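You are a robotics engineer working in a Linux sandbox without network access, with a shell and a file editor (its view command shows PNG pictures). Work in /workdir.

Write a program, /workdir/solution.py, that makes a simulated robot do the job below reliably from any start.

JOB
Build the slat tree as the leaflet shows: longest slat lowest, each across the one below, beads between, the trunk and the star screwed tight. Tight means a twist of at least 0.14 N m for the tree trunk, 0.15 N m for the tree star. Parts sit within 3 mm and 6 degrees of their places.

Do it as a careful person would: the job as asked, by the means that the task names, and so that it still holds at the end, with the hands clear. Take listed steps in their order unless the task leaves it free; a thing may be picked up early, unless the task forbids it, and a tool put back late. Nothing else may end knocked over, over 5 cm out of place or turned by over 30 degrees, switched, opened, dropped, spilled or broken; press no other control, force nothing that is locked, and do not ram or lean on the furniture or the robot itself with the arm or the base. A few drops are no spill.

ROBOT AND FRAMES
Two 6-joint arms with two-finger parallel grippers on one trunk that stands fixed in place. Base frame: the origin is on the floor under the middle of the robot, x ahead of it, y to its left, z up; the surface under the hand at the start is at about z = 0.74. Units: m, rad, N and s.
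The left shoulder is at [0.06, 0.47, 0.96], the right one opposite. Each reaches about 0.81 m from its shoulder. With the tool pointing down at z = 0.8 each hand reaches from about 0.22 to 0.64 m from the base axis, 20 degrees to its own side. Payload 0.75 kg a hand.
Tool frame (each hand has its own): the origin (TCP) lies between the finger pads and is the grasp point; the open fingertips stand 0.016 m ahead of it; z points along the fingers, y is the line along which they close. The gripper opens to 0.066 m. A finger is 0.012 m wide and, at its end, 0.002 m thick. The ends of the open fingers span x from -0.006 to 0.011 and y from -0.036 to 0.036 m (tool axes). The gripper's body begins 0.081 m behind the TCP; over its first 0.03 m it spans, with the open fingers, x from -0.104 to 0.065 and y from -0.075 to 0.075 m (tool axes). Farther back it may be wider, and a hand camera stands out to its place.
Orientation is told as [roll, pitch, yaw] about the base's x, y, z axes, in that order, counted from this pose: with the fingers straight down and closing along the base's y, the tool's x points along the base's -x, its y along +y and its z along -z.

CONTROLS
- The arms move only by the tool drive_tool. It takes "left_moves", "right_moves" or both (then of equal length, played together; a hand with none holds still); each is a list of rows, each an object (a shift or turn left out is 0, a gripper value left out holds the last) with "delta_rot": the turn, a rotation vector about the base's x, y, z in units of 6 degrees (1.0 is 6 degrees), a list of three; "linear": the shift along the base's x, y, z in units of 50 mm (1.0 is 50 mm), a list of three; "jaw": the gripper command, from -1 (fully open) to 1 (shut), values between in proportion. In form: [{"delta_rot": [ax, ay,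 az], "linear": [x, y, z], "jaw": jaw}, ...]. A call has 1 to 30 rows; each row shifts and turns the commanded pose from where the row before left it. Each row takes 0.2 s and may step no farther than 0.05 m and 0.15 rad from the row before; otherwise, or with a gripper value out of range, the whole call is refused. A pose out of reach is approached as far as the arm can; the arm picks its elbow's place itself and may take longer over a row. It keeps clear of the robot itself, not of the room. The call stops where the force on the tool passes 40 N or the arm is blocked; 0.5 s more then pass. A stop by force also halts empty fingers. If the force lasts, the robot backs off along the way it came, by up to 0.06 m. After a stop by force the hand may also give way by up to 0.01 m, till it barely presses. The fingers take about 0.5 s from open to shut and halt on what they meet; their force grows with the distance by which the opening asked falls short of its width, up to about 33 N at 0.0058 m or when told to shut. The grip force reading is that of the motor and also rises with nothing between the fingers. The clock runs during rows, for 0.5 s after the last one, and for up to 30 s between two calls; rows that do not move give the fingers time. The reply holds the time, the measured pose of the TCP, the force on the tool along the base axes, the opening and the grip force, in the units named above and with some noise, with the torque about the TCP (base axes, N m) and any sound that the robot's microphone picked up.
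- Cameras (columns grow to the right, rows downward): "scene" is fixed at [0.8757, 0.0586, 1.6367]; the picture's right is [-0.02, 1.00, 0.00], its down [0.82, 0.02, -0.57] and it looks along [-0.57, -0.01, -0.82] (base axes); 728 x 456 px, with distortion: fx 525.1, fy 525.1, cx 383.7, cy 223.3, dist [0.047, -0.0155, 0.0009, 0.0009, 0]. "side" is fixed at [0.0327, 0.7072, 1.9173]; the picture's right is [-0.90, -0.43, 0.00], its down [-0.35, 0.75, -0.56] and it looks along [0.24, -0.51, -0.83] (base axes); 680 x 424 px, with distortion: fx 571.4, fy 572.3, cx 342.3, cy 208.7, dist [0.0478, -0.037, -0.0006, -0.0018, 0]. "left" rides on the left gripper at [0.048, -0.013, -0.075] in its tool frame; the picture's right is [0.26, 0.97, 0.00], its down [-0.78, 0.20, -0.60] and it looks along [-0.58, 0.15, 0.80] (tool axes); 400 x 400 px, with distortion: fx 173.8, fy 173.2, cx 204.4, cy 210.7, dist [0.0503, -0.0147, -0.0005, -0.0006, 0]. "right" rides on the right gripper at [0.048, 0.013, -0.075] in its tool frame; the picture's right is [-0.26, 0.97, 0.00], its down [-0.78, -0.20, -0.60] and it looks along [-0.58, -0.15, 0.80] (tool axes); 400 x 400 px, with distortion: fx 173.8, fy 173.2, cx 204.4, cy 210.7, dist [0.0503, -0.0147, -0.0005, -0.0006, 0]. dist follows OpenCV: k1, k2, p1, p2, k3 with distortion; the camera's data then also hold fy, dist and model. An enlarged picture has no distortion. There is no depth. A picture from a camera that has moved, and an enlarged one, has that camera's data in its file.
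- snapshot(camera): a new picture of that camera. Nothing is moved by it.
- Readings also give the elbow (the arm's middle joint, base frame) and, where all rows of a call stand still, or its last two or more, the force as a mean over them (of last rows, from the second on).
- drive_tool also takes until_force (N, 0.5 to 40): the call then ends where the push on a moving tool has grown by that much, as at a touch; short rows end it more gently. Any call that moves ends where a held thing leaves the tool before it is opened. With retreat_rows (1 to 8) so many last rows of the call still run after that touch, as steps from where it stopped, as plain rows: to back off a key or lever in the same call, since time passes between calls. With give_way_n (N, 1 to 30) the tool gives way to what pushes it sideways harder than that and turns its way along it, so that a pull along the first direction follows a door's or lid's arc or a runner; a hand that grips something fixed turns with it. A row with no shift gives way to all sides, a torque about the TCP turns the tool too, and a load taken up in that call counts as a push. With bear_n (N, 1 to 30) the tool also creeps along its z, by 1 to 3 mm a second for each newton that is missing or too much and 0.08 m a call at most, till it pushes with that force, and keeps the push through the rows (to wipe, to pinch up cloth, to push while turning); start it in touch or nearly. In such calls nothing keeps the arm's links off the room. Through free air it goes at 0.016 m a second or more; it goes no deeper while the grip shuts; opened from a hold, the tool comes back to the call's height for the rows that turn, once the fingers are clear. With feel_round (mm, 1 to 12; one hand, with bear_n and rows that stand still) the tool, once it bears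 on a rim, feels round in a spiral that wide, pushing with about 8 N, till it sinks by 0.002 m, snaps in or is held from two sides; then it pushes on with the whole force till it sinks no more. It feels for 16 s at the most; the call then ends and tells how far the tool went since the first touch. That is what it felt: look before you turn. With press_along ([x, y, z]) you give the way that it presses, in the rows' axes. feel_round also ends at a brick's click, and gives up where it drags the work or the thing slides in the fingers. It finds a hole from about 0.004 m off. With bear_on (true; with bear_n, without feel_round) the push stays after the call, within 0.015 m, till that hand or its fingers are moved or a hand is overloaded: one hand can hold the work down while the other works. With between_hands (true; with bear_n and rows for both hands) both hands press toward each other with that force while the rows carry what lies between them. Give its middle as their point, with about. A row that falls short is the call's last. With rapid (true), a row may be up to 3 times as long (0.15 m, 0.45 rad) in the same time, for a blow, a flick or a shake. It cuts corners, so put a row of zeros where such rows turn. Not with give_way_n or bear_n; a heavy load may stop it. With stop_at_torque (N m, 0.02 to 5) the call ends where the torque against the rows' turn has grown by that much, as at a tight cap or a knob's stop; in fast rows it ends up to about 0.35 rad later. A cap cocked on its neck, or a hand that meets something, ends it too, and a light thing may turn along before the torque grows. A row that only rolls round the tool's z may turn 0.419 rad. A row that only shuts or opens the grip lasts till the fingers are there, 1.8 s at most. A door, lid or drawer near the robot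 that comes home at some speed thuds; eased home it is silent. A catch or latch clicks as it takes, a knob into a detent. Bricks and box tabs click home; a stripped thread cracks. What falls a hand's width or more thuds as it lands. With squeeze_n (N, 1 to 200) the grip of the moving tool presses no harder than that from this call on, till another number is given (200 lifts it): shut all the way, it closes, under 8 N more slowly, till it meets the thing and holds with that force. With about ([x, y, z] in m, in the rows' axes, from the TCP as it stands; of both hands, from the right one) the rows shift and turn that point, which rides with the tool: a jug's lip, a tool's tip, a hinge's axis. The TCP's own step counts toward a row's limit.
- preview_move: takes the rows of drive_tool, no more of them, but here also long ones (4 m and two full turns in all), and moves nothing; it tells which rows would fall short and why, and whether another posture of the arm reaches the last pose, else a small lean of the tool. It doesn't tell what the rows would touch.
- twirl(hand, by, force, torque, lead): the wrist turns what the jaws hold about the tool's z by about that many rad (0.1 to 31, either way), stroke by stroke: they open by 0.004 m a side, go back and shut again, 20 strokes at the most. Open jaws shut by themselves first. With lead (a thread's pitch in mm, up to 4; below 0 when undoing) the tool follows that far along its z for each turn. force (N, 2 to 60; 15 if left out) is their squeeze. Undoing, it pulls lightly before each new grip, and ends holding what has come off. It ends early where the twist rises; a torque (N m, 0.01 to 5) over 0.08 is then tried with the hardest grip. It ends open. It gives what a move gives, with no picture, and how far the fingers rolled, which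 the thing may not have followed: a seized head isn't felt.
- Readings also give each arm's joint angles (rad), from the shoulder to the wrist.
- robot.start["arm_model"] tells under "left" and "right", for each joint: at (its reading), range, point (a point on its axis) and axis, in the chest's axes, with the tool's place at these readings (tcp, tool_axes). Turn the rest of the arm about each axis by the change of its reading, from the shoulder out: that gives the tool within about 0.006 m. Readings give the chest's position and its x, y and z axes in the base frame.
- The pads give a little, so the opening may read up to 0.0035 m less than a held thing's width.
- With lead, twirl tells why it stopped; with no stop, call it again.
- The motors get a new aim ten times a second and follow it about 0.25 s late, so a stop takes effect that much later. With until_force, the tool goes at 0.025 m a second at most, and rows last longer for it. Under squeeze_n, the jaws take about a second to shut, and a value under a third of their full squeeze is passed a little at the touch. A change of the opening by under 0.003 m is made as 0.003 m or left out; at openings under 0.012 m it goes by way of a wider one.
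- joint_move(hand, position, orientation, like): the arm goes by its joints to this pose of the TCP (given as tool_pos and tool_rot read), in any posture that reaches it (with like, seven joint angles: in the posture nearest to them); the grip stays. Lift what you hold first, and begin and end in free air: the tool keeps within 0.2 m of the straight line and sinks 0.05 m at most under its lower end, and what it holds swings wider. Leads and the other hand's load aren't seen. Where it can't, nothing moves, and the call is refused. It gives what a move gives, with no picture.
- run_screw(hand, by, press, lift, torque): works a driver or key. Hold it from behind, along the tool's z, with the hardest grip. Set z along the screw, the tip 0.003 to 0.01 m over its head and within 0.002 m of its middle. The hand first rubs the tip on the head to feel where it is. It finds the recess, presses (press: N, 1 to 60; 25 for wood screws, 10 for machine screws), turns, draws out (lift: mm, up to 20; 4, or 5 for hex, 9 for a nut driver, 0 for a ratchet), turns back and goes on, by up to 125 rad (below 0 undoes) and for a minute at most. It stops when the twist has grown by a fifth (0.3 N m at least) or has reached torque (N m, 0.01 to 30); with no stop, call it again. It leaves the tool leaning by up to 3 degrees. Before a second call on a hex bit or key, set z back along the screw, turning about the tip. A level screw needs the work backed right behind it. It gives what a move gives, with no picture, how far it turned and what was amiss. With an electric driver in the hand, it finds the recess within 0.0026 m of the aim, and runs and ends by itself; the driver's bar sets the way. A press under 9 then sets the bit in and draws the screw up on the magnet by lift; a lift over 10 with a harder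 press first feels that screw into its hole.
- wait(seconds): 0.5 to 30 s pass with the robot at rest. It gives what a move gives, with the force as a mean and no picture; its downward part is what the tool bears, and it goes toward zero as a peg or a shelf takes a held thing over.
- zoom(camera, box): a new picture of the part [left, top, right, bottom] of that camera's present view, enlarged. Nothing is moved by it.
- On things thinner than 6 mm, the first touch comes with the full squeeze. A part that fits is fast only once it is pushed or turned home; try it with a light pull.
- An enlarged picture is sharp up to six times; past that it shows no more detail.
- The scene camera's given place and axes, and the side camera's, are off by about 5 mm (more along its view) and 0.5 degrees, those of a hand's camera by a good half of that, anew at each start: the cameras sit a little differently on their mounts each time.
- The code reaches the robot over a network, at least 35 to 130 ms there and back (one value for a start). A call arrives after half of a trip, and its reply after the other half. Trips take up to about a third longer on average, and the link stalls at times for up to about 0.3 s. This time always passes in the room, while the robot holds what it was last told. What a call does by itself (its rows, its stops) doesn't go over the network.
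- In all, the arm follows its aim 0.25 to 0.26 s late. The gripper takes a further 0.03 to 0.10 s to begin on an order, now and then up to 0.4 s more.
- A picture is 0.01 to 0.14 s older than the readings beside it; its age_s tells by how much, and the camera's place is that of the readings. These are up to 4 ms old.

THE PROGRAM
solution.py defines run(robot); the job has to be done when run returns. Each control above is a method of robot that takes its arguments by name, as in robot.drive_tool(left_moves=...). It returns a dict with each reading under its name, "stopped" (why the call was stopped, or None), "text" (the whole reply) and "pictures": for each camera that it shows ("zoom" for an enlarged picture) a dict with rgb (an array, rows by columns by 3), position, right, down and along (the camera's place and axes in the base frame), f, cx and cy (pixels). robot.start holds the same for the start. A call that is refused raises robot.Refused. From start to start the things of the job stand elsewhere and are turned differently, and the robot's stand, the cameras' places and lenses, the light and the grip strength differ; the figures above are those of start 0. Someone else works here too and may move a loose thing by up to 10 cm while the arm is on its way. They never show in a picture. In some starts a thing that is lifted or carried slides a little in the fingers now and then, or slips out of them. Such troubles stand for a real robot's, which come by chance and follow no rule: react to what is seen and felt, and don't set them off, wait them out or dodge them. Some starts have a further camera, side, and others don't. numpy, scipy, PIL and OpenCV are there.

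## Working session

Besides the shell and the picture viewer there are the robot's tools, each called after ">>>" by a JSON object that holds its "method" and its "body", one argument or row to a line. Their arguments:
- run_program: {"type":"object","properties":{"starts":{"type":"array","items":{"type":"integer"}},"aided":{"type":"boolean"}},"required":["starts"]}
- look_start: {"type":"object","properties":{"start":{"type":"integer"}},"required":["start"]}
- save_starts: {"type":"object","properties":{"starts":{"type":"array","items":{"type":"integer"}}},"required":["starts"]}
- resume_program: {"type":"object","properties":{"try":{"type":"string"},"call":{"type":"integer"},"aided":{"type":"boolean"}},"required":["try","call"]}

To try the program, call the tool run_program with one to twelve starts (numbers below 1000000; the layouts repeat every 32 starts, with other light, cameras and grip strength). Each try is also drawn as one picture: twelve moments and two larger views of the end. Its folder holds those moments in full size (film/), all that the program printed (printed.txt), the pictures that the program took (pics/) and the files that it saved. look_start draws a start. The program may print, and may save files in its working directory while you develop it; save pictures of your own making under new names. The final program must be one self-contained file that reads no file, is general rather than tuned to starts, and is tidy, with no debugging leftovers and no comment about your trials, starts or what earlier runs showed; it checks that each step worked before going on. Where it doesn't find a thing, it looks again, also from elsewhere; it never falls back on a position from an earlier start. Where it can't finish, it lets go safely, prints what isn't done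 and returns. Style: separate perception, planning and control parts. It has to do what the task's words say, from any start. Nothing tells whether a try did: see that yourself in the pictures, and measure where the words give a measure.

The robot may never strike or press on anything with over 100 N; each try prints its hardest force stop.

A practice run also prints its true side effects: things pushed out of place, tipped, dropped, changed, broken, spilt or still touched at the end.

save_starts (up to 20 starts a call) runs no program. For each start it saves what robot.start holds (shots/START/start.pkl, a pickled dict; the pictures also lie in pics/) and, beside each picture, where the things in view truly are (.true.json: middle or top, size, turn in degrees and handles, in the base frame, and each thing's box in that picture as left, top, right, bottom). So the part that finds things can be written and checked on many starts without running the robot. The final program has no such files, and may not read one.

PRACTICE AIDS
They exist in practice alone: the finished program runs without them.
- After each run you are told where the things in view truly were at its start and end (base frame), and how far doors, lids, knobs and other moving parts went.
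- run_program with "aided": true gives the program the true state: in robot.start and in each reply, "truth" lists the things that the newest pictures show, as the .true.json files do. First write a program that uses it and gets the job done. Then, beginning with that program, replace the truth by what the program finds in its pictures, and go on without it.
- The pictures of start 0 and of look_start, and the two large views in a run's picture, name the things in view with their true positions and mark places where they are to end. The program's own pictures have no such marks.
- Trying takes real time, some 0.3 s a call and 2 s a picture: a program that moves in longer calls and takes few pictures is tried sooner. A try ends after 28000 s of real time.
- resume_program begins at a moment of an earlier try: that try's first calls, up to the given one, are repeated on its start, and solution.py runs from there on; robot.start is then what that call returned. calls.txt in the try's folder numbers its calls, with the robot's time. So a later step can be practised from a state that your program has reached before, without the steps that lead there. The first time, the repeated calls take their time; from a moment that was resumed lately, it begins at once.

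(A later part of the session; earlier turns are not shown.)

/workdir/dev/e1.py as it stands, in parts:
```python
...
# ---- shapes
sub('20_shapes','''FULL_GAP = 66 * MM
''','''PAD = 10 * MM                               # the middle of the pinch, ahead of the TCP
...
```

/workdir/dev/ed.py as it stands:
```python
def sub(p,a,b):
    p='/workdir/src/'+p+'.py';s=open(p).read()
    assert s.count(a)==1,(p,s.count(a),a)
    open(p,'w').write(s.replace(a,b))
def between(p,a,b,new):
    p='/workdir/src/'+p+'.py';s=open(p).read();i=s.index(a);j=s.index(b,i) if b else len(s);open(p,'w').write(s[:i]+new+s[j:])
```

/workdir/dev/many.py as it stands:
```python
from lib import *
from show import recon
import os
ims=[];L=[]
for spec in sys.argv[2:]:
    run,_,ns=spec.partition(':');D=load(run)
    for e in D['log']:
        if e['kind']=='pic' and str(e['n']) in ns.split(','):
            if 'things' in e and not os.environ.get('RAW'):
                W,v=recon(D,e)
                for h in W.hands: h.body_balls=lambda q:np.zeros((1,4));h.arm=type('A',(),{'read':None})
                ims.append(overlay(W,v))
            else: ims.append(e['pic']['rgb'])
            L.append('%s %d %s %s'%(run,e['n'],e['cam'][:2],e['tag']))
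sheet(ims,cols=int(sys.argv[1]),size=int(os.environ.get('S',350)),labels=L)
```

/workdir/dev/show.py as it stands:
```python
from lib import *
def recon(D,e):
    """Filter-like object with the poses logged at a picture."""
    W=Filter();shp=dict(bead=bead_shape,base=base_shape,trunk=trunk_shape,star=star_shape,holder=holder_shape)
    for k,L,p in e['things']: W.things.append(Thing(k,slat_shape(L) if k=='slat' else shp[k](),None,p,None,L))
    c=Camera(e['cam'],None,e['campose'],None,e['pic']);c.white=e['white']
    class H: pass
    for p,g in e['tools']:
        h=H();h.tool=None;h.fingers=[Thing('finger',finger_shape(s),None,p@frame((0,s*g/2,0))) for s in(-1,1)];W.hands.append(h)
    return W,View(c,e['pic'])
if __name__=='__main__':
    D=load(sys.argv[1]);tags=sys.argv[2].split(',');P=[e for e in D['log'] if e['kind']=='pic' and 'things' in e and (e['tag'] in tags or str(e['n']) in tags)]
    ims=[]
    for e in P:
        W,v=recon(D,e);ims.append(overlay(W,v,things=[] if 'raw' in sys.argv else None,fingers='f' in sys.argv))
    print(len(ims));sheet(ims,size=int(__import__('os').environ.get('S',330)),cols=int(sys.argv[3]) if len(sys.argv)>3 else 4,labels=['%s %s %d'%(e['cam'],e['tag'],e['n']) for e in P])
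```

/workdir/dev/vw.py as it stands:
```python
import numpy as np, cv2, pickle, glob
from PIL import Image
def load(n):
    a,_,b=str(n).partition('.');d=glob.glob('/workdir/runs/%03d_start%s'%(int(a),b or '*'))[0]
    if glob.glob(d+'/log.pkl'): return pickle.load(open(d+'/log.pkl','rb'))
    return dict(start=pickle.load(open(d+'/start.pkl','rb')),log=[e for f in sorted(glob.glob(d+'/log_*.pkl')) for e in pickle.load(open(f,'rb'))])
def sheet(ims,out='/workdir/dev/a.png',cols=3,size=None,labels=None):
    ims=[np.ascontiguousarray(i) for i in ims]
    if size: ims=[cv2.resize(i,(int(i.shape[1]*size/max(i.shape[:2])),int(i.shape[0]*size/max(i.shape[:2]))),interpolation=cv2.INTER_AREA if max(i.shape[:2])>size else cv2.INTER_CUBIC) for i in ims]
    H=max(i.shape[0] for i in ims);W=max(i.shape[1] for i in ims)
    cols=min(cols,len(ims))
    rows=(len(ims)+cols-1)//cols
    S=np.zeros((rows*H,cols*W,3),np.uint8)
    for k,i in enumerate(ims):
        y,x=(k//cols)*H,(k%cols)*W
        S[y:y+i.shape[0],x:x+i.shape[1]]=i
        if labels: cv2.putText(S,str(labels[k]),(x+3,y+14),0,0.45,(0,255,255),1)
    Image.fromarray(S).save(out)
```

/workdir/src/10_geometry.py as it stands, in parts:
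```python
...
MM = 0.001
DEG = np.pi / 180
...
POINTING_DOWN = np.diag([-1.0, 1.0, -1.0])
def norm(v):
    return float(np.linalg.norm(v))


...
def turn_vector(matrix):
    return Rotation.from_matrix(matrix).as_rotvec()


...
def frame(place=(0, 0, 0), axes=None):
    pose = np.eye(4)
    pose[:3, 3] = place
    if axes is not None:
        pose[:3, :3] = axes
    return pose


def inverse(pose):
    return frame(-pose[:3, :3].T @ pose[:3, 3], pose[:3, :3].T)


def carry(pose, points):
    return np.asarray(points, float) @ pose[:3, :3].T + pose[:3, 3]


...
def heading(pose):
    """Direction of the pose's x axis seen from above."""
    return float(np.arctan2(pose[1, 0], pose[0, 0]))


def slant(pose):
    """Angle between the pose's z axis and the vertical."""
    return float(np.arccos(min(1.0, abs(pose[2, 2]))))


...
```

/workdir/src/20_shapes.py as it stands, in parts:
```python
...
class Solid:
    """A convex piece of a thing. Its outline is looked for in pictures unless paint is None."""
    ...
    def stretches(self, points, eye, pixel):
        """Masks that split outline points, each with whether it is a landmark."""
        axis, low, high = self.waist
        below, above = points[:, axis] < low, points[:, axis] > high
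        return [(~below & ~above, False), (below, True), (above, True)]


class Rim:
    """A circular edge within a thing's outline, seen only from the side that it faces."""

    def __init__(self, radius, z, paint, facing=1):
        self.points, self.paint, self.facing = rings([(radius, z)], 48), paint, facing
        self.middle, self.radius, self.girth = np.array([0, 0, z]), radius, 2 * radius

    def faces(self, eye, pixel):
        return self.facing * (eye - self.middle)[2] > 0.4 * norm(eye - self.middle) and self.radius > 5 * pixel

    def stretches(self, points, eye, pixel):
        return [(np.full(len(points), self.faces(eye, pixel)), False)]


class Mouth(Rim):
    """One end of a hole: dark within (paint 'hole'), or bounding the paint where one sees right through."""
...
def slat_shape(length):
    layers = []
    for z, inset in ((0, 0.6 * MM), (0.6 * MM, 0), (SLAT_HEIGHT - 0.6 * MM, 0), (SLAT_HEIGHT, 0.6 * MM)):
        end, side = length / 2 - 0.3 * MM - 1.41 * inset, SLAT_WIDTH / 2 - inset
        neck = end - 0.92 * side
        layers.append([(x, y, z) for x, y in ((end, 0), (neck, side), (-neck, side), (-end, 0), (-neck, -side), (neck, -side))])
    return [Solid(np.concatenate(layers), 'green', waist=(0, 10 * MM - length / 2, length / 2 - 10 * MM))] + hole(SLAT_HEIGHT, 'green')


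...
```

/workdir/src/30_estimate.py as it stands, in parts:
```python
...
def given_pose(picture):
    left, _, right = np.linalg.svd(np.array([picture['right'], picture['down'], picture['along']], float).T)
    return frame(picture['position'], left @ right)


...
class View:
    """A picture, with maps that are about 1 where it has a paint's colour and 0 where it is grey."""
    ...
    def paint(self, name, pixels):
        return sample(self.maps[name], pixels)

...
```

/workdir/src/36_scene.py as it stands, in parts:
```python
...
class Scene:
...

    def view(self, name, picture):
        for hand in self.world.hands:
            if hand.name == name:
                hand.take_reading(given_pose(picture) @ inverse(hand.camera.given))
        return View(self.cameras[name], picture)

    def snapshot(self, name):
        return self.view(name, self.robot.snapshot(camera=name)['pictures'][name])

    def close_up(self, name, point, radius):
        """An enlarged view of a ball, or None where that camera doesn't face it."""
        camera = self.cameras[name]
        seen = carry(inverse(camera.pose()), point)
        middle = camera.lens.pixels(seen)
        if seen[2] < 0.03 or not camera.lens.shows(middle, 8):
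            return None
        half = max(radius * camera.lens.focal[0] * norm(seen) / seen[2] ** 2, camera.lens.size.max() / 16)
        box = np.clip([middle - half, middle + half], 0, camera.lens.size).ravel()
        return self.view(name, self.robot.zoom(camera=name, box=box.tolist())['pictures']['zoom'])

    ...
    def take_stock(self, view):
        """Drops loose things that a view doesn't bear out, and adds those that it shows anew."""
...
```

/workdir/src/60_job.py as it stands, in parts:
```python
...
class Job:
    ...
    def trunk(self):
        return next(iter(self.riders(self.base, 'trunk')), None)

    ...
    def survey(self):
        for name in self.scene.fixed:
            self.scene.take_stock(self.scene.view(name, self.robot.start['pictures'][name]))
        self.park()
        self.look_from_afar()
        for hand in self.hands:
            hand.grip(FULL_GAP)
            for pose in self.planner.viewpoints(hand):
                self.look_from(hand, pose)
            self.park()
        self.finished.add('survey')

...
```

```bash
cd /workdir; f(){ awk -v a=$2 -v b=$3 '$1+0>=a && $1+0<=b' runs/025_start$1/trace.txt | cut -c1-130 | grep -v "press "; }; for s in 46 50 52 56; do grep SETBACK runs/025_start$s/trace.txt | cut -c1-90; done; grep -E "enter|line_up|thread|pick|SETBACK|in hand" runs/025_start46/trace.txt | awk '$1>560' | cut -c1-130 | head -90; cat dev/sl.py
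```

```text
 598   962    SETBACK the slat does not go over its pin
 682  1069    SETBACK the slat does not go over its pin
 953  1454    SETBACK the slat does not go over its pin
1035  1562    SETBACK the slat does not go over its pin
 496   840    SETBACK the fingers missed the slat
 597   964    SETBACK the slat does not go over its pin
 598   968    SETBACK there is no place to lay the slat down
 845  1322    SETBACK the bead is not where it was
1069  1686    SETBACK not all slats are to be seen in their places
 122   200    SETBACK the base is not where it was
 236   355    SETBACK the trunk does not go over its pin
 365   521    SETBACK the trunk does not go over its pin
 160   248    SETBACK the trunk does not go over its pin
 563   920    enter (np.False_, '[-0.  -3.2  0.1]')
 574   935    line_up (True, '[-0.5 -0.4 -1.6]')
 580   940    enter (np.False_, '[ 0.5 -0.7 -1.2]')
 591   954    line_up (True, '[ 0.  -0.1 -7.5]')
 597   960    enter (np.False_, '[ 0.6 -6.7  0.4]')
 598   962    SETBACK the slat does not go over its pin
 611   976   thread left trunk 0.005
 624  1002    line_up (True, '[ 0.3  0.3 -5.5]')
 630  1008    enter (np.False_, '[ 1.  -6.4  0.7]')
 641  1021    line_up (True, '[-0.7  1.1 -4.4]')
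 647  1027    enter (np.False_, '[ 1.  -5.7  0.8]')
 658  1041    line_up (True, '[0.6 0.2 0.1]')
 664  1047    enter (np.False_, '[ 0.5 -1.7 -0.6]')
 675  1060    line_up (True, '[ 0.3 -0.2 -6.8]')
 681  1067    enter (np.False_, '[ 0.  -6.4  0.4]')
 682  1069    SETBACK the slat does not go over its pin
 709  1115   pick G(right slat115 lean25 off0 c0.22)
 721  1133    = ('gap 23.0', 'in hand', '[ 1.   0.3 -0.1]', '[ 0.2 -0.7 -0.4]')
 721  1133   thread right trunk 0.005
 735  1150    line_up (True, '[-0.   0.5 -1.8]')
 740  1155    enter (True, '[ 0.5  1.6 -8.3]')
 749  1172   pick G(right bead lean0 off0 c0.00)
 761  1189    = ('gap 19.2', 'in hand', '[0.7 0.1 0.6]', '[ 0.1 -0.2  0. ]')
 761  1189   thread right trunk 0.005
 775  1208    line_up (True, '[ 0.7 -0.1 -3.7]')
 780  1213    enter (True, '[-0.4 -0.9 -7.4]')
 790  1235   pick G(left slat90 lean25 off0 c0.22)
 803  1252    = ('gap 22.7', 'in hand', '[ 0.3 -0.7 -1.6]', '[-0.1 -0.1 -0.5]')
 803  1252   thread left trunk 0.005
 814  1267    line_up (True, '[ 0.3 -0.2 -3.6]')
 819  1272    enter (True, '[-0.8  0.1 -8.6]')
 827  1289   pick G(right bead lean0 off0 c0.00)
 839  1304    = ('gap 19.5', 'in hand', '[-0.   0.2  0.4]', '[ 0.1  0.1 -0. ]')
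 839  1304   thread right trunk 0.005
 854  1324    line_up (True, '[-0.6  0.2 -3.8]')
 860  1330    enter (True, '[-0.8  0.2 -9.2]')
 869  1348   pick G(left slat65 lean43 off0 c0.38)
 882  1365    = ('gap 23.0', 'in hand', '[ 2.9 -0.5 -0.7]', '[0.4 0.3 0.5]')
 882  1365   thread left trunk 0.005
 894  1382    line_up (True, '[-0.4 -0.3 -3.2]')
 900  1388    enter (np.False_, '[ 0.8 -2.   0.7]')
 911  1402    line_up (True, '[ 0.2 -0.4 -2.8]')
 917  1408    enter (np.False_, '[-0.3 -3.4  0.5]')
 927  1422    line_up (True, '[ 0.7 -0.6 -1.8]')
 934  1430    enter (np.False_, '[ 0.7  0.7 -4.4]')
 946  1446    line_up (True, '[-0.4  0.8  0.6]')
 952  1451    enter (np.False_, '[-1.  -5.8  0.1]')
 953  1454    SETBACK the slat does not go over its pin
 966  1468   thread left trunk 0.005
 979  1496    line_up (True, '[ 0.3 -0.5 -4.8]')
 985  1502    enter (np.False_, '[-0.  -4.1  0.2]')
 995  1514    line_up (True, '[-0.3  0.1 -3.3]')
1001  1520    enter (np.False_, '[-0.4 -2.8  0.7]')
1012  1535    line_up (True, '[ 0.4  0.7 -6.3]')
1018  1541    enter (np.False_, '[ 0.9 -0.9 -1.1]')
1028  1554    line_up (True, '[ 0.   0.5 -7.1]')
1034  1560    enter (np.False_, '[-0.5 -6.6  0.5]')
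1035  1562    SETBACK the slat does not go over its pin
1063  1606   pick G(left slat65 lean-35 off0 c0.31)
1077  1624    = ('gap 22.7', 'in hand', '[ 0.7 -0.9 -4. ]', '[-0.5  0.7 -0.1]')
1077  1624   thread left trunk 0.005
1089  1640    line_up (True, '[-0.4 -0.1 -3.7]')
1095  1646    enter (True, '[ -1.2   0.4 -10.5]')
1107  1666   pick G(right star lean0 off0 c0.00)
1119  1682    = ('gap 11.2', 'in hand', '[-1.2 -0.4 -0.8]', '[ 0.6 -0.2  0.2]')
1119  1682   thread right trunk 0.0025
1133  1701    line_up (True, '[ 0.2  0.6 -1.7]')
1137  1704    enter (True, '[-0.1 -0.2 -7.2]')
"""Truth minus estimate of each carried part, per carry: worst errors."""
from lib import *
NM={'slat':'tree slat','bead':'barrel bead','base':'cast stone base','trunk':'tree trunk','star':'tree star'}
MID={'slat':.0054,'bead':.0074,'base':.0183,'trunk':.093,'star':.0335}
np.set_printoptions(precision=0)
def scan(run,lim):
    D=load(run);off=np.zeros(3);cur={};out=[]
    for e in D['log']:
        if e['kind']!='pic' or not e['truth'] or 'things' not in e: continue
        errs=[];held=[]
        for k,L,p in e['things']:
            if k not in NM: continue
            c=carry(p,(0,0,MID[k]));T=[t for t in e['truth'] if t['name']==NM[k] and (k!='slat' or abs(t['size'][0]-L)<.003)]
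            if not T: continue
            t=min(T,key=lambda t:norm(t['centre']-c));d=t['centre']-c
            h=[(tp,g) for tp,g in e['tools'] if g<HOLDS[k][1]+.002 and g>.003 and norm(carry(tp,(0,0,PAD))-c)<(.07 if k in('trunk','slat') else .02)]
            if h and e['tag'] in('pick','thread','set_down') and (p[2,3]>.745 and norm(d)<.05): held.append((k,L,p,t,d,h[0][0]))
            elif k in('base','slat','bead') and norm(d)<.012: errs.append(d)
        if errs: off=np.median(errs,0)
        for k,L,p,t,d,tp in held:
            key=k+('%d'%round(L*1000) if L else '');dd=(d-off)*1000
            if norm(dd)>lim or abs(t['tilt']-slant(p)/DEG)>4: out.append('%d %s %s t%d/%d'%(e['n'],key,dd,t['tilt'],slant(p)/DEG))
    last=None;s=''
    for o in out:
        n,k=o.split()[:2]
        if last and k==last[1] and int(n)-int(last[0])<25 and last[2]>=2: last=(n,k,last[2]+1);continue
        s+=o+'; ';last=(n,k,last[2]+1 if last and k==last[1] and int(n)-int(last[0])<25 else 1)
    print(run,s)
for r in sys.argv[1:]: scan(r,3.2)
```

```bash
cd /workdir; f(){ awk -v a=$2 -v b=$3 '$1+0>=a && $1+0<=b' runs/025_start$1/trace.txt | cut -c1-130; }; f 46 511 598 | head -100; cd dev; cat > cmp.py <<'E'
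"""Truth minus estimate per picture: load and trunk."""
from lib import *
NM={'slat':'tree slat','bead':'barrel bead','base':'cast stone base','trunk':'tree trunk','star':'tree star'}
MID={'slat':.0054,'bead':.0074,'base':.0183,'trunk':.093,'star':.0335}
np.set_printoptions(precision=1)
D=load(sys.argv[1]);a,b=int(sys.argv[2]),int(sys.argv[3]);want=sys.argv[4].split(',')
for e in D['log']:
    if e['kind']!='pic' or not e['truth'] or 'things' not in e or not a<=e['n']<=b: continue
    s=''
    for k,L,p in e['things']:
        key=k+('%d'%round(L*1000) if L else '')
        if key not in want: continue
        c=carry(p,(0,0,MID[k]));T=[t for t in e['truth'] if t['name']==NM[k] and (k!='slat' or abs(t['size'][0]-L)<.003)]
        if not T: continue
        t=min(T,key=lambda t:norm(t['centre']-c));s+=' %s %s err %s t%.0f/%.0f y%.0f/%.0f'%(key,np.array(t['centre'])*1000,(t['centre']-c)*1000,t['tilt'],slant(p)/DEG,t['yaw'],heading(p)/DEG)
    print(e['n'],e['cam'][:2],s)
E
python cmp.py 25.46 525 598 slat115,trunk
```

```text
 512   854   . lez 0.6mm 0.2deg ho9 sl8 sl6 be9 be9 be9 be8 be6 st7 tr9 sl9 0.3s
 513   854   . ri 0.5mm 0.2deg ho9 ba7 sl9 sl9 sl9 sl9 be9 tr9 sl9 sl9 0.2s
 513   854  add_layer
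 514   860   pick G(left slat115 lean43 off0 c0.38)
 517   865    . le 0.7mm 0.1deg ho9 ba8 sl9 sl9 st9 sl9 0.2s
 519   867    . le 0.4mm 0.0deg ho9 BA4 sl9 sl9 st9 sl7 0.4s
 523   874    holds (True, 0.023)
 525   876    . le 0.4mm 0.1deg ba9 sl9 sl9 sl8 0.5s
 526   876    . lez 0.1mm 0.0deg ho9 SL3 sl9 0.2s
 526   876    = ('gap 23.0', 'in hand', '[ 2.9 -0.7 -0.3]', '[-0.   0.   0.1]')
 526   876   thread left trunk 0.005
 528   881    . le 0.5mm 0.1deg ho9 sl9 sl9 st9 tr9 sl7 0.2s
 529   881    . lez 0.1mm 0.0deg sl7 tr9 sl6 0.1s
 532   885    . riz 0.2mm 0.1deg tr9 SL5 0.2s
 533   885    . siz 0.2mm 0.0deg sl9 sl8 be9 tr8 SL2 sl9 0.3s
 534   885    . lez 0.0mm 0.0deg sl7 0.1s
 537   889    . riz 0.0mm 0.0deg tr9 SL5 0.2s
 538   891    line_up (True, '[ 0.   0.1 -2. ]')
 539   893    press left [-0. -0. -6.] lag [-0.4  0.6 -3.9] z 950.7
 540   894    press left [-0. -0. -3.] lag [-0.3  1.5 -6.9] z 950.7
 541   896    press left [-0. -0. -3.] lag [-0.4  1.6 -9.8] z 950.7
 542   897    press left [-0. -0. -3.] lag [ -0.4   1.7 -12.8] z 950.7
 543   897    . lez 0.6mm 0.1deg sl9 sl8 tr9 sl6 0.1s
 544   897    . riz 0.3mm 0.1deg tr9 sl7 0.1s
 544   897    enter (np.False_, '[-1.1 -4.1  0.4]')
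 548   904    . riz 0.1mm 0.0deg be9 tr9 sl7 0.1s
 549   904    . lez 0.1mm 0.0deg sl9 0.1s
 553   909    . riz 0.1mm 0.0deg tr9 sl7 0.1s
 557   914    line_up (True, '[-0.5  0.6  0.3]')
 558   916    press left [-0.  -0.  -3.7] lag [ 0.1 -0.  -3.5] z 950.4
 559   917    press left [-0. -0. -3.] lag [ 0.1 -0.  -6.5] z 950.4
 560   919    press left [-0. -0. -3.] lag [ 0.  -0.  -9.5] z 950.4
 561   920    press left [-0. -0. -3.] lag [ -0.1   0.2 -12.4] z 950.3
 562   920    . lez 0.3mm 0.2deg sl9 sl9 be9 sl7 0.2s
 563   920    . riz 0.1mm 0.0deg tr9 sl7 0.1s
 563   920    enter (np.False_, '[-0.  -3.2  0.1]')
 567   927    . riz 0.1mm 0.0deg sl9 be9 tr9 sl7 0.1s
 568   927    . lez 0.0mm 0.0deg sl9 0.1s
 570   929    . riz 0.1mm 0.0deg tr9 sl6 0.1s
 574   935    line_up (True, '[-0.5 -0.4 -1.6]')
 575   936    press left [-0.  -0.  -5.6] lag [ 0.5  0.6 -2.4] z 949.2
 576   938    press left [-0. -0. -3.] lag [ 0.8  1.1 -5.2] z 949.0
 577   939    press left [-0. -0. -3.] lag [ 1.1  1.8 -8.3] z 949.1
 578   940    press left [-0. -0. -3.] lag [  1.1   1.5 -11.2] z 949.1
 579   940    . lez 0.1mm 0.1deg sl9 be9 sl7 0.1s
 580   940    . riz 0.0mm 0.0deg tr9 sl7 0.1s
 580   940    enter (np.False_, '[ 0.5 -0.7 -1.2]')
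 584   947    . riz 0.0mm 0.0deg sl9 be9 tr9 sl8 0.1s
 585   947    . siz 0.1mm 0.0deg sl9 sl8 be9 tr9 SL5 sl9 0.3s
 586   947    . lez 0.0mm 0.0deg sl9 0.1s
 588   950    . riz 0.0mm 0.0deg tr9 sl6 0.1s
 591   954    line_up (True, '[ 0.  -0.1 -7.5]')
 592   956    press left [ -0.   -0.  -11.5] lag [-1.6  1.3 -6.9] z 953.7
 593   957    press left [-0. -0. -3.] lag [-1.9  1.3 -7.2] z 951.0
 594   959    press left [-0. -0. -3.] lag [-2.4  1.8 -9.5] z 950.3
 595   960    press left [-0. -0. -3.] lag [ -2.9   2.2 -12.5] z 950.4
 596   960    . lez 0.2mm 0.1deg sl9 sl9 tr9 sl7 0.1s
 597   960    . riz 0.1mm 0.0deg tr9 sl7 0.1s
 597   960    enter (np.False_, '[ 0.6 -6.7  0.4]')
 598   962    SETBACK the slat does not go over its pin
 598   962  recover 1
525 le  trunk [339. -44. 858.] err [5.5 3.5 0.2] t0/0 y-36/-40 slat115 [465. 155. 786.] err [ 6.2  2.5 -0.3] t1/1 y-89/-89
526 le  trunk [339. -44. 858.] err [5.5 3.5 0.2] t0/0 y-36/-40 slat115 [465. 155. 787.] err [6.3 2.4 0.3] t1/0 y-89/-89
528 le  trunk [339. -44. 858.] err [5.5 3.5 0.2] t0/0 y-36/-40 slat115 [352. -66. 990.] err [4.6 2.7 0.2] t1/0 y-124/-124
529 le  trunk [339. -44. 858.] err [5.5 3.7 0.2] t0/0 y-36/-40 slat115 [352. -66. 990.] err [4.5 2.7 0.3] t1/1 y-124/-124
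532 ri  trunk [339. -44. 858.] err [5.6 3.6 0.2] t0/0 y-36/-40 slat115 [336. -46. 970.] err [3.7 0.9 1.2] t1/1 y-124/-124
533 si  trunk [339. -44. 858.] err [6.  3.3 0.2] t0/0 y-36/-40 slat115 [336. -46. 970.] err [3.9 0.6 1.1] t1/1 y-124/-124
534 le  trunk [339. -44. 858.] err [6.  3.3 0.2] t0/0 y-36/-40 slat115 [336. -46. 970.] err [4.6 2.8 0.6] t1/1 y-124/-124
537 ri  trunk [339. -44. 858.] err [6.  3.3 0.2] t0/0 y-36/-40 slat115 [339. -47. 966.] err [4.2 1.  0.7] t0/0 y-124/-124
543 le  trunk [339. -45. 858.] err [5.5 2.7 0.2] t0/0 y-36/-40 slat115 [338. -49. 957.] err [5.3 3.  0.7] t1/1 y-123/-123
544 ri  trunk [339. -45. 858.] err [5.5 2.7 0.2] t0/0 y-36/-40 slat115 [338. -49. 957.] err [5.4 2.9 0.4] t1/1 y-123/-123
548 ri  trunk [339. -44. 858.] err [5.6 3.7 0.2] t0/0 y-36/-40 slat115 [336. -47. 962.] err [4.7 0.5 0.9] t3/3 y-124/-124
549 le  trunk [339. -44. 858.] err [5.6 3.7 0.2] t0/0 y-36/-40 slat115 [336. -47. 962.] err [5.5 2.5 0.2] t3/3 y-124/-124
553 ri  trunk [339. -44. 858.] err [5.9 3.7 0.2] t0/0 y-36/-40 slat115 [339. -47. 965.] err [5.1 1.  1.1] t3/3 y-124/-124
562 le  trunk [339. -44. 858.] err [5.9 3.5 0.2] t0/0 y-36/-40 slat115 [339. -48. 957.] err [5.3 2.9 0.7] t2/2 y-123/-123
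563 ri  trunk [339. -44. 858.] err [5.7 3.5 0.2] t0/0 y-36/-40 slat115 [339. -48. 957.] err [5.3 2.9 0.7] t2/2 y-123/-123
567 ri  trunk [339. -44. 858.] err [5.7 3.5 0.2] t0/0 y-36/-40 slat115 [340. -45. 958.] err [5.8 1.2 1.3] t2/2 y-125/-124
568 le  trunk [339. -44. 858.] err [5.7 3.5 0.2] t0/0 y-36/-40 slat115 [340. -45. 958.] err [6.3 3.  0.8] t2/2 y-125/-124
570 ri  trunk [339. -44. 858.] err [5.8 3.4 0.2] t0/0 y-36/-40 slat115 [339. -43. 959.] err [5.2 0.6 1.4] t2/2 y-125/-124
579 le  trunk [339. -44. 858.] err [5.8 3.6 0.2] t0/0 y-36/-40 slat115 [340. -46. 955.] err [ 5.7  2.5 -0.1] t1/1 y-124/-124
580 ri  trunk [339. -44. 858.] err [5.6 3.7 0.2] t0/0 y-36/-40 slat115 [340. -46. 955.] err [5.7 2.6 0. ] t1/1 y-124/-124
584 ri  trunk [339. -44. 858.] err [5.6 3.6 0.2] t0/0 y-36/-40 slat115 [337. -50. 961.] err [5.2 0.7 0.6] t1/1 y-124/-124
585 si  trunk [339. -44. 858.] err [5.4 3.4 0.2] t0/0 y-36/-40 slat115 [337. -50. 961.] err [5.1 0.6 0.6] t1/1 y-124/-124
586 le  trunk [339. -44. 858.] err [5.4 3.4 0.2] t0/0 y-36/-40 slat115 [337. -50. 961.] err [5.5 2.5 0.4] t1/1 y-124/-124
588 ri  trunk [339. -44. 858.] err [5.6 3.3 0.2] t0/0 y-36/-40 slat115 [338. -48. 960.] err [5.4 0.1 1.3] t1/1 y-124/-124
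596 le  trunk [339. -44. 858.] err [5.5 3.4 0.2] t0/0 y-36/-40 slat115 [340. -51. 957.] err [5.6 3.3 0.6] t1/1 y-124/-124
597 ri  trunk [339. -44. 858.] err [5.1 3.5 0.2] t0/0 y-36/-40 slat115 [340. -51. 957.] err [5.2 3.2 0.4] t1/1 y-124/-124
```

```bash
cd /workdir/dev; S=420 python many.py 3 25.46:532,534,553,584,586,588
```

```text
(no output)
```

View /workdir/dev/a.png

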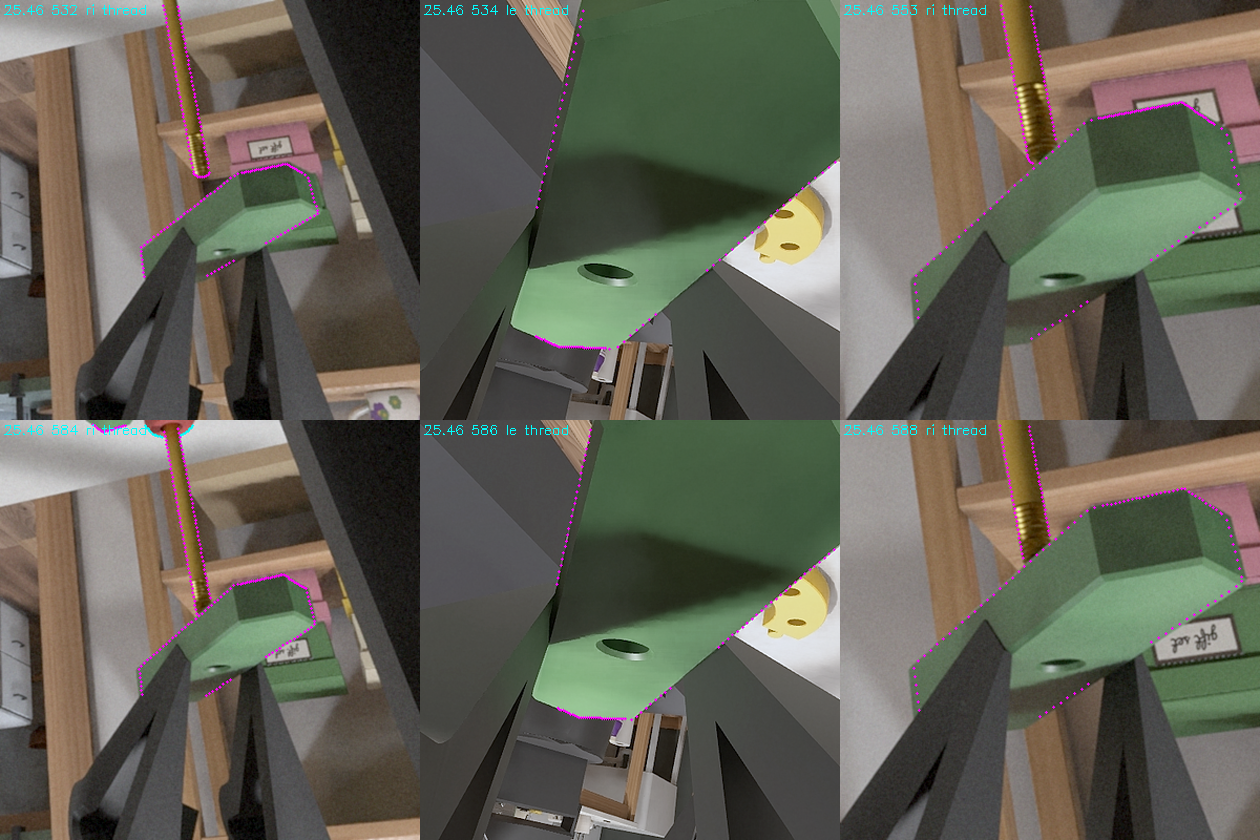

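```bash
cd /workdir/dev; cat > rd.py <<'E'
from lib import *
D=load(sys.argv[1]);a,b=int(sys.argv[2]),int(sys.argv[3]);h=sys.argv[4]
st=D['start'] if 'start' in D else None
def rp(r): return frame(r[h+'_tool_pos'],Rotation.from_euler('xyz',r[h+'_tool_rot']).as_matrix()@POINTING_DOWN)
mount=inverse(rp(st))@given_pose(st['pictures'][h])
np.set_printoptions(precision=1)
for e in D['log']:
    if not a<=e['n']<=b: continue
    if e['kind']=='move':
        p=rp(e['r']);rows=e['args'].get(h+'_moves');print(e['n'],'move %.1f'%e['r']['clock'],p[:3,3]*1000,np.array(e['r'][h+'_joint angles'])*1000,len(rows) if rows else 'other',np.sum([r.get('linear',[0,0,0]) for r in rows],0)*50 if rows else '')
    elif e['cam']==h:
        p=given_pose(e['pic'])@inverse(mount);print(e['n'],'pic       ',p[:3,3]*1000)
    else: print(e['n'],e['cam'])
E
python rd.py 25.46 527 597 left
```

```text
527 move 880.9 [ 350.9  -69.4 1006.1] [  867.   784.     0.   714.   702.  1391. -1316.] 18 [-114.4 -228.9  202.5]
528 pic        [ 350.1  -71.6 1006.6]
529 pic        [ 350.1  -71.6 1006.6]
530 move 884.1 [337.6 -47.7 984.5] [  859.   672.     0.   986.   730.  1299. -1429.] 10 [-11.4  22.5 -19.5]
531 move 885.3 [336.  -49.1 984.5] [  862.   672.     0.   986.   730.  1297. -1424.] 3 [-2.2 -4.   0.4]
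532 right
533 side
534 pic        [335.3 -51.3 985. ]
535 move 887.9 [338.3 -48.6 984.4] [  859.   672.     0.   986.   730.  1293. -1433.] 5 [ 3.8  2.9 -5.1]
536 move 889.4 [338.6 -50.2 980.9] [  860.   672.     0.   997.   733.  1276. -1440.] 4 [-3.2 -2.9 -4.6]
537 right
538 move 891.3 [337.  -49.7 973.7] [  862.   674.     0.  1019.   737.  1262. -1450.] 5 [-1.7  0.5 -5. ]
539 move 892.9 [337.4 -50.2 971.5] [  860.   674.     0.  1030.   750.  1248. -1463.] 5 [ 0.  0. -6.]
540 move 894.4 [337.3 -51.1 971.5] [  860.   674.     0.  1033.   756.  1244. -1466.] 4 [ 0.  0. -3.]
541 move 895.8 [337.4 -51.1 971.4] [  859.   670.     0.  1042.   763.  1236. -1475.] 4 [ 0.  0. -3.]
542 move 897.2 [337.4 -51.2 971.4] [  859.   668.     0.  1045.   764.  1230. -1478.] 4 [ 0.  0. -3.]
543 pic        [337.1 -53.5 972.1]
544 right
545 move 899.4 [337.1 -50.5 971.3] [  862.   675.     0.  1025.   744.  1253. -1457.] 5 [ 0.4 -1.7 12.8]
546 move 902.2 [337.8 -51.4 975.9] [  862.   698.     0.   967.   731.  1300. -1419.] 11 [2.4 1.5 1.8]
547 move 904.0 [336.4 -50.3 976.5] [  862.   698.     0.   963.   731.  1314. -1403.] 6 [0.6 0.7 8.8]
548 right
549 pic        [335.6 -52.4 977.3]
550 move 905.9 [339.  -48.9 981.7] [  857.   698.     0.   948.   730.  1326. -1400.] 4 [3.2 1.4 2.4]
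551 move 907.4 [338.5 -49.7 981.4] [  857.   700.     0.   946.   730.  1326. -1396.] 4 [-2.1 -3.7 -2. ]
552 move 908.6 [339.2 -50.8 979.6] [  859.   705.     0.   941.   730.  1325. -1395.] 3 [ 0.3 -1.2 -1.7]
553 right
554 move 910.2 [339.5 -52.1 979.3] [  859.   707.     0.   939.   730.  1319. -1396.] 4 [-0.1  0.2 -3.7]
555 move 911.6 [339.5 -51.5 972.2] [  860.   709.     0.   960.   730.  1304. -1408.] 4 [-1.   1.1 -3.3]
556 move 913.1 [339.3 -51.4 971.7] [  860.   709.     0.   962.   730.  1304. -1408.] 4 [-0.7  0.8  2.7]
557 move 914.3 [339.2 -51.3 971.6] [  860.   707.     0.   962.   730.  1304. -1408.] 3 [-0.6  0.7  2.2]
558 move 915.7 [339.1 -51.2 971.3] [  859.   705.     0.   970.   738.  1299. -1414.] 4 [ 0.   0.  -3.7]
559 move 917.1 [339.1 -51.2 971.3] [  857.   703.     0.   976.   742.  1293. -1419.] 4 [ 0.  0. -3.]
560 move 918.6 [339.2 -51.2 971.3] [  857.   703.     0.   977.   742.  1292. -1421.] 4 [ 0.  0. -3.]
561 move 920.0 [339.3 -51.3 971.2] [  857.   700.     0.   986.   749.  1285. -1426.] 4 [ 0.  0. -3.]
562 pic        [338.8 -53.2 971.6]
563 right
564 move 922.1 [337.7 -48.4 970.1] [  857.   698.     0.   984.   735.  1300. -1415.] 5 [ 0.1 -0.1 12.4]
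565 move 925.2 [342.  -51.3 985.8] [  855.   696.     0.   941.   733.  1314. -1422.] 12 [ 5.2 -0.3  9.1]
566 move 926.6 [339.6 -48.6 972.2] [  855.   696.     0.   983.   737.  1299. -1440.] 4 [-2.4  3.4 -1. ]
567 right
568 pic        [339.  -50.5 972.7]
569 move 928.7 [339.2 -46.1 973.1] [  852.   695.     0.   981.   737.  1309. -1433.] 5 [1.3 2.4 7. ]
570 right
571 move 930.4 [340.5 -48.1 980.7] [  852.   693.     0.   962.   735.  1316. -1421.] 4 [-0.9 -3.7  2.6]
572 move 931.8 [340.8 -48.9 980.8] [  853.   693.     0.   960.   735.  1314. -1421.] 4 [-0.4  0.  -4.9]
573 move 933.4 [340.7 -47.7 973.4] [  853.   693.     0.   984.   737.  1295. -1436.] 5 [-0.8  0.9 -4.9]
574 move 934.6 [340.5 -47.5 973.4] [  853.   693.     0.   984.   737.  1295. -1436.] 3 [-0.7 -0.2  1.4]
575 move 936.3 [340.  -48.1 970.1] [  855.   693.     0.   997.   738.  1285. -1445.] 5 [ 0.   0.  -5.6]
576 move 937.7 [339.7 -48.5 969.9] [  855.   691.     0.  1000.   744.  1281. -1450.] 4 [ 0.  0. -3.]
577 move 939.1 [339.4 -49.2 970. ] [  855.   689.     0.  1005.   747.  1274. -1456.] 4 [ 0.  0. -3.]
578 move 940.5 [339.4 -48.8 969.9] [  853.   686.     0.  1014.   752.  1269. -1463.] 4 [ 0.  0. -3.]
579 pic        [339.1 -50.7 970.5]
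580 right
581 move 942.6 [337.7 -48.1 973.1] [  857.   684.     0.  1002.   742.  1285. -1445.] 5 [-1.1 -1.5 11.2]
582 move 945.5 [338.9 -54.9 993.8] [  864.   684.     0.   941.   735.  1304. -1419.] 11 [ 0.1 -6.5  6.5]
583 move 947.3 [336.6 -52.9 976.3] [  864.   686.     0.   995.   744.  1274. -1447.] 6 [-2.4  2.8 -8.6]
584 right
585 side
586 pic        [336.2 -54.8 976.6]
587 move 949.7 [337.6 -50.5 974.3] [  859.   684.     0.  1000.   744.  1278. -1452.] 4 [2.9 4.6 3.6]
588 right
589 move 951.2 [336.1 -51.1 974.6] [  862.   684.     0.  1000.   744.  1279. -1447.] 3 [-2.3 -3.2  1.6]
590 move 952.4 [336.4 -50.9 977.3] [  862.   684.     0.   993.   744.  1283. -1449.] 3 [3.2 0.7 0.2]
591 move 953.8 [337.1 -51.8 979.4] [  860.   684.     0.   988.   744.  1283. -1449.] 4 [ 0.9 -1.1 -3.5]
592 move 955.8 [338.7 -53.  974.8] [  860.   684.     0.  1002.   747.  1262. -1470.] 7 [  0.    0.  -11.5]
593 move 957.3 [339.  -53.  972.1] [  860.   686.     0.  1009.   749.  1255. -1477.] 4 [ 0.  0. -3.]
594 move 958.7 [339.5 -53.4 971.3] [  859.   686.     0.  1012.   757.  1250. -1482.] 4 [ 0.  0. -3.]
595 move 960.1 [340.  -53.8 971.3] [  857.   686.     0.  1018.   770.  1244. -1484.] 4 [ 0.  0. -3.]
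596 pic        [339.2 -55.9 972.2]
597 right
```

```bash
cd /workdir/dev; cat > rd2.py <<'E'
from lib import *
np.set_printoptions(precision=2)
for run in sys.argv[1:]:
  D=load(run);st=D['start'];s=run
  for h in ('left','right'):
    def rp(r): return frame(r[h+'_tool_pos'],Rotation.from_euler('xyz',r[h+'_tool_rot']).as_matrix()@POINTING_DOWN)
    mount=inverse(rp(st))@given_pose(st['pictures'][h]);L=[];last=st
    for e in D['log']:
        if e['kind']=='move': last=e['r']
        elif e['cam']==h:
            d=inverse(rp(last))@given_pose(e['pic'])@inverse(mount);L.append(np.r_[d[:3,3]/MM,turn_vector(d[:3,:3])/DEG])
    L=np.array(L);m=np.median(L,0);s+=' %s med %s p95 %.2f max %.1f'%(h[0],m,np.percentile(np.linalg.norm((L-m)[:,:3],axis=1),95),np.linalg.norm((L-m)[:,:3],axis=1).max())
  print(s)
E
python rd2.py 25.45 25.46 25.49 25.50 25.51 25.52 25.53 25.54 25.56 25.57 25.58 25.60; python - <<'E'
import pickle
s=pickle.load(open('/workdir/runs/025_start46/start.pkl','rb'))
print({k:v for k,v in s['pictures']['left'].items() if k!='rgb'}); print(s['left_tool_pos'],s['left_tool_rot'], s.keys())
E
```

```text
25.45 l med [ 0.89  0.38  0.13 -0.03  0.01 -0.07] p95 1.76 max 2.1 r med [ 0.22  0.39  0.27 -0.02  0.1   0.03] p95 0.57 max 0.7
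25.46 l med [-1.74  0.17  0.7   0.01 -0.01  0.01] p95 2.28 max 2.6 r med [-0.38 -0.12  0.07 -0.01 -0.    0.02] p95 0.82 max 1.2
25.49 l med [-1.14  0.43  0.19  0.05  0.01  0.04] p95 2.20 max 2.4 r med [-0.44 -0.24 -0.06  0.02  0.    0.06] p95 0.75 max 1.0
25.50 l med [-0.   -0.66 -0.2   0.   -0.1  -0.03] p95 1.78 max 2.0 r med [ 0.47 -0.08  0.03  0.   -0.04  0.06] p95 0.65 max 1.9
25.51 l med [-0.6  -1.    0.02  0.02 -0.01  0.03] p95 1.78 max 3.0 r med [ 0.05 -0.12 -0.04 -0.01 -0.03 -0.04] p95 0.71 max 1.8
25.52 l med [-0.45 -0.99 -0.28  0.03  0.01 -0.08] p95 1.76 max 2.0 r med [-0.11 -0.19  0.33  0.04 -0.11  0.02] p95 0.64 max 1.0
25.53 l med [ 0.35 -1.34 -0.48  0.08 -0.06 -0.05] p95 2.06 max 2.4 r med [ 0.14 -0.31 -0.06 -0.03 -0.06  0.03] p95 0.56 max 0.8
25.54 l med [-0.76 -0.45  0.   -0.07 -0.03 -0.05] p95 2.16 max 2.3 r med [-0.43 -0.16 -0.    0.05 -0.02 -0.04] p95 0.65 max 0.8
25.56 l med [-0.53  0.98  0.25 -0.04 -0.14 -0.  ] p95 2.04 max 2.3 r med [-0.25  0.25 -0.02 -0.07  0.04 -0.02] p95 0.78 max 1.0
25.57 l med [-1.2  -0.88  0.55  0.02  0.02 -0.01] p95 2.43 max 2.6 r med [-0.32 -0.17 -0.04  0.08 -0.    0.03] p95 0.83 max 1.1
25.58 l med [ 0.9   1.34  0.1   0.04  0.15 -0.06] p95 2.09 max 2.6 r med [-0.06  0.2  -0.34  0.04 -0.   -0.06] p95 0.60 max 2.1
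25.60 l med [ 1.81  0.57 -0.33 -0.15  0.07  0.01] p95 2.78 max 3.0 r med [ 0.42  0.21  0.14 -0.03  0.13  0.03] p95 0.91 max 1.0
{'position': array([0.289 , 0.0862, 1.066 ]), 'right': array([-0.2506,  0.968 ,  0.0148]), 'down': array([0.7841, 0.194 , 0.5896]), 'along': array([ 0.5679,  0.1593, -0.8075]), 'f': 173.8, 'cx': 204.4, 'cy': 210.7, 'fy': 173.2, 'dist': array([ 0.0503, -0.0147, -0.0005, -0.0006,  0.    ]), 'model': 'radial', 'age_s': 0.038}
[0.3374, 0.1006, 0.9908] [0.012, 0.012, -0.005] dict_keys(['stopped', 'text', 'clock', 'left_tool_pos', 'left_tool_rot', 'left_contact_force', 'left_ft_torque', 'left_finger_gap', 'left_finger_force', 'left_joint angles', 'left_elbow', 'right_tool_pos', 'right_tool_rot', 'right_contact_force', 'right_ft_torque', 'right_finger_gap', 'right_finger_force', 'right_joint angles', 'right_elbow', 'chest position', 'chest axes', 'truth', 'pictures', 'arm_model'])
```

```bash
cd /workdir/dev; cat > rd3.py <<'E'
from lib import *
np.set_printoptions(precision=2)
for run in sys.argv[1:]:
  D=load(run);st=D['start'];s=run
  for h in ('left','right'):
    def rp(r): return frame(r[h+'_tool_pos'],Rotation.from_euler('xyz',r[h+'_tool_rot']).as_matrix()@POINTING_DOWN)
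    A=[];b=[];last=st;N=[];R=[]
    for e in D['log']:
        if e['kind']=='move': last=e['r']
        elif e['cam']==h:
            p=rp(last);A.append(np.c_[np.eye(3),p[:3,:3]]);b.append(given_pose(e['pic'])[:3,3]-p[:3,3]);N.append(e['n']);R.append(turn_vector(p[:3,:3].T@given_pose(e['pic'])[:3,:3]))
    A=np.vstack(A);b=np.concatenate(b);x=np.linalg.lstsq(A,b,rcond=None)[0];r=np.linalg.norm((A@x-b).reshape(-1,3),axis=1)/MM
    R=np.array(R);R=np.linalg.norm(R-np.median(R,0),axis=1)/DEG
    s+='\n   %s base %s tool %s med %.2f p95 %.2f max %.1f@%d rot %.2f %.2f'%(h[0],x[:3]/MM,x[3:]/MM,np.median(r),np.percentile(r,95),r.max(),N[r.argmax()],np.percentile(R,95),R.max())
  print(s)
E
python rd3.py 25.45 25.46 25.51 25.58 25.60; grep -n "take_reading" ../src/*.py
```

```text
25.45
   l base [0.9  0.01 0.01] tool [ 48.22 -12.8  -74.63] med 0.25 p95 0.50 max 1.1@304 rot 0.12 0.14
   r base [-0.08 -0.22  0.08] tool [ 48.24  12.77 -74.54] med 0.27 p95 0.47 max 0.7@617 rot 0.14 0.17
25.46
   l base [-0.94 -0.91  0.03] tool [ 48.2  -12.74 -74.61] med 0.28 p95 0.54 max 0.8@811 rot 0.11 0.19
   r base [-0.15  0.37 -0.11] tool [ 48.21  12.79 -74.72] med 0.23 p95 0.51 max 0.8@148 rot 0.12 0.19
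25.51
   l base [-0.94  0.12  0.06] tool [ 47.25 -12.53 -73.28] med 0.26 p95 0.53 max 2.7@614 rot 0.12 0.20
   r base [ 0.12  0.23 -0.01] tool [ 48.22  12.77 -74.59] med 0.25 p95 0.48 max 1.9@960 rot 0.12 0.68
25.58
   l base [ 1.14 -0.16  0.04] tool [ 48.2  -12.77 -74.63] med 0.28 p95 0.44 max 0.6@602 rot 0.14 0.16
   r base [-0.15 -0.28 -0.03] tool [ 48.23  12.78 -74.66] med 0.25 p95 0.48 max 2.1@563 rot 0.20 0.24
25.60
   l base [ 1.25  0.64 -0.02] tool [ 48.19 -12.78 -74.66] med 0.28 p95 0.50 max 0.7@726 rot 0.24 0.33
   r base [ 0.02 -0.37 -0.17] tool [ 48.2   12.76 -74.76] med 0.24 p95 0.46 max 0.5@797 rot 0.26 0.28
../src/34_hand.py:24:        self.take_reading(frame(reply[self.name + '_tool_pos'], axes))
../src/34_hand.py:29:    def take_reading(self, reading):
../src/36_scene.py:148:                hand.take_reading(given_pose(picture) @ inverse(hand.camera.given))
```

```bash
cd /workdir; f(){ awk -v a=$2 -v b=$3 '$1+0>=a && $1+0<=b' runs/025_start$1/trace.txt | cut -c1-130; }; f 51 608 615; cd dev; python rd.py 25.51 609 617 left; cd ..; f 58 558 565; cd dev;  python rd.py 25.58 558 566 right; python rd.py 25.51 955 962 right; grep -n "snapshot" ../runs/025_start51/calls.txt | head -3
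```

```text
 608   997    . riz 0.0mm 0.0deg SL0 tr9 0.2s
 608   997    enter (np.False_, '[-0.4 -0.9 -0.2]')
 612  1003    . riz 0.0mm 0.0deg SL2 tr9 0.1s
 613  1003    . siz 0.0mm 0.0deg sl9 SL5 be9 tr9 sl9 0.3s
 614  1003    . lez 0.0mm 0.0deg SL1 0.1s
 614  1003      again sl8(66)
609 move 998.8 [340.1 -43.4 981.9] [  824.   738.     0.   906.   815.  1410. -1473.] 5 [ 0.9 -2.2 12.5]
610 move 1001.6 [343.2 -40.  991.3] [  813.   730.     0.   897.   822.  1424. -1464.] 11 [ 4.2  5.  14.4]
611 move 1003.0 [343.2 -39.9 992.6] [  813.   730.     0.   894.   822.  1429. -1461.] 4 [0.4 0.1 2.6]
612 right
613 side
614 pic        [342.4 -40.6 995.8]
615 move 1005.5 [345.6 -39.7 995.1] [  810.   730.     0.   885.   822.  1431. -1464.] 5 [ 1.   1.  -5.5]
616 move 1007.1 [343.1 -40.5 986.5] [  815.   730.     0.   911.   822.  1412. -1477.] 5 [-4.2 -1.6 -4.8]
617 right
 558   911    press right [ 0.3 -0.3 -2.7] lag [ -0.4   1.1 -10.3] z 888.5
 562   917   . lez 0.5mm 0.1deg sl9 be9 be9 be9 be9 tr8 sl9 sl9 sl6 0.3s
 563   917   . ri 0.8mm 0.1deg ho9 ba8 sl9? sl9 be9 be9 st8 tr7 sl9 sl9 sl9 0.3s
 563   917  add_layer
 564   922   pick G(left slat90 lean50 off0 c0.44)
558 move 911.0 [357.7 -59.6 906.1] [ 937.  565.    0. 1260.   14. 1288.  -51.] 4 [ 2.1 -1.6 -2.7]
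559 move 912.6 [356.9 -61.6 907.7] [ 937.  565.    0. 1253.   14. 1309.  -52.] 5 [ 0.4 -1.1 10.3]
560 move 913.6 [356.9 -61.6 907.8] [ 937.  565.    0. 1253.   14. 1309.  -52.] 1 [0 0 0]
561 move 916.6 [ 357.6  -59.2 1006.8] [ 937.  538.    0.  967.   19. 1620.  -52.] 12 [-0.4  2.3 95.8]
562 left
563 pic        [ 356.7  -58.7 1009. ]
564 move 922.0 [ 314.8 -294.8  962.3] [ 492. -208.    0. 2152.  199. 1045. -904.] 19 [ -43.4 -237.7  -47.2]
565 move 922.9 [ 314.7 -294.9  962.2] [ 492. -208.    0. 2152.  199. 1045. -904.] other 
566 move 926.7 [ 314.4 -295.1  962.1] [ 490. -209.    0. 2154.  199. 1045. -904.] other 
955 move 1553.5 [ 334.2  -51.5 1038.1] [1000.  524.    0.  887.  -21. 1719. 1688.] other 
956 move 1558.7 [ 219.7 -271.  1027.8] [ 908. -347.    0. 2033.  -16. 1438.   12.] 22 [-114.2 -221.7  -11.6]
957 scene
958 side
959 left
960 pic        [ 220.6 -271.9 1028.4]
961 scene
962 side
3:3 9.4 s snapshot
4:4 9.5 s snapshot
11:11 18.1 s snapshot
```

```bash
cd /workdir; cp -r src dev/src_bak4; cd dev; python - <<'E'
from ed import *
between('36_scene',"    def view(self, name, picture):","    def close_up(",'''    def snapshot(self, name):
        return View(self.cameras[name], self.robot.snapshot(camera=name)['pictures'][name])

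''')
sub('36_scene',"return self.view(name, self.robot.zoom(","return View(camera, self.robot.zoom(")
sub('60_job',"self.scene.take_stock(self.scene.view(name, self.robot.start['pictures'][name]))","self.scene.take_stock(View(self.scene.cameras[name], self.robot.start['pictures'][name]))")
sub('20_shapes','''        return [(~below & ~above, False), (below, True), (above, True)]

''','''        return [(~below & ~above, False), (below, True), (above, True)]

    def blur(self, points, eye):
        """How far within the outline the paint may seem to end."""
        return np.zeros(len(points))


class Plank(Solid):
    """A lacquered board. A side that is seen at a glancing angle mirrors the table and hardly shows its paint."""

    def blur(self, points, eye):
        sides = self.planes[np.abs(self.planes[:, 2]) < 0.01]
        rays = (eye - points) / np.linalg.norm(eye - points, axis=1)[:, None]
        glances = rays @ sides[:, :3].T
        pale = (points @ sides[:, :3].T + sides[:, 3] > -0.9 * MM) & (glances > 0) & (glances < 0.3)
        return self.girth * (pale * glances / np.hypot(glances, rays[:, 2:] + 1e-9)).max(1)

''')
sub('20_shapes',"return [Solid(np.concatenate(layers), 'green', waist","return [Plank(np.concatenate(layers), 'green', waist")
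E
grep -n "noise\|Trace(" ../src/*.py; grep -n "scene.view\|\.view(" *.py | head
```

```text
../src/32_filter.py:31:    def noise(self, view):
../src/32_filter.py:50:            good = trace.found & (np.abs(trace.misses(view)) < 1.2 + 1.2 * trace.noise(view))
../src/32_filter.py:187:                    traces += [Trace(thing, piece, points[mask], normals[mask], landmark) for mask, landmark in stretches if mask.any()]
../src/32_filter.py:264:            noise = trace.noise(view)
../src/32_filter.py:265:            scale = 1.5 * noise + caution * 0.5 * trace.reach
../src/32_filter.py:266:            weights = trace.found / (1 + (misses / scale) ** 2) ** 2 / (noise + caution * 0.25 * trace.reach) ** 2
../src/32_filter.py:269:            total, leverage = weights.sum() + 1 / noise ** 2, weights @ rows
t3.py:23:        v=S.view(c,r.start['pictures'][c]);S.take_stock(v)
```

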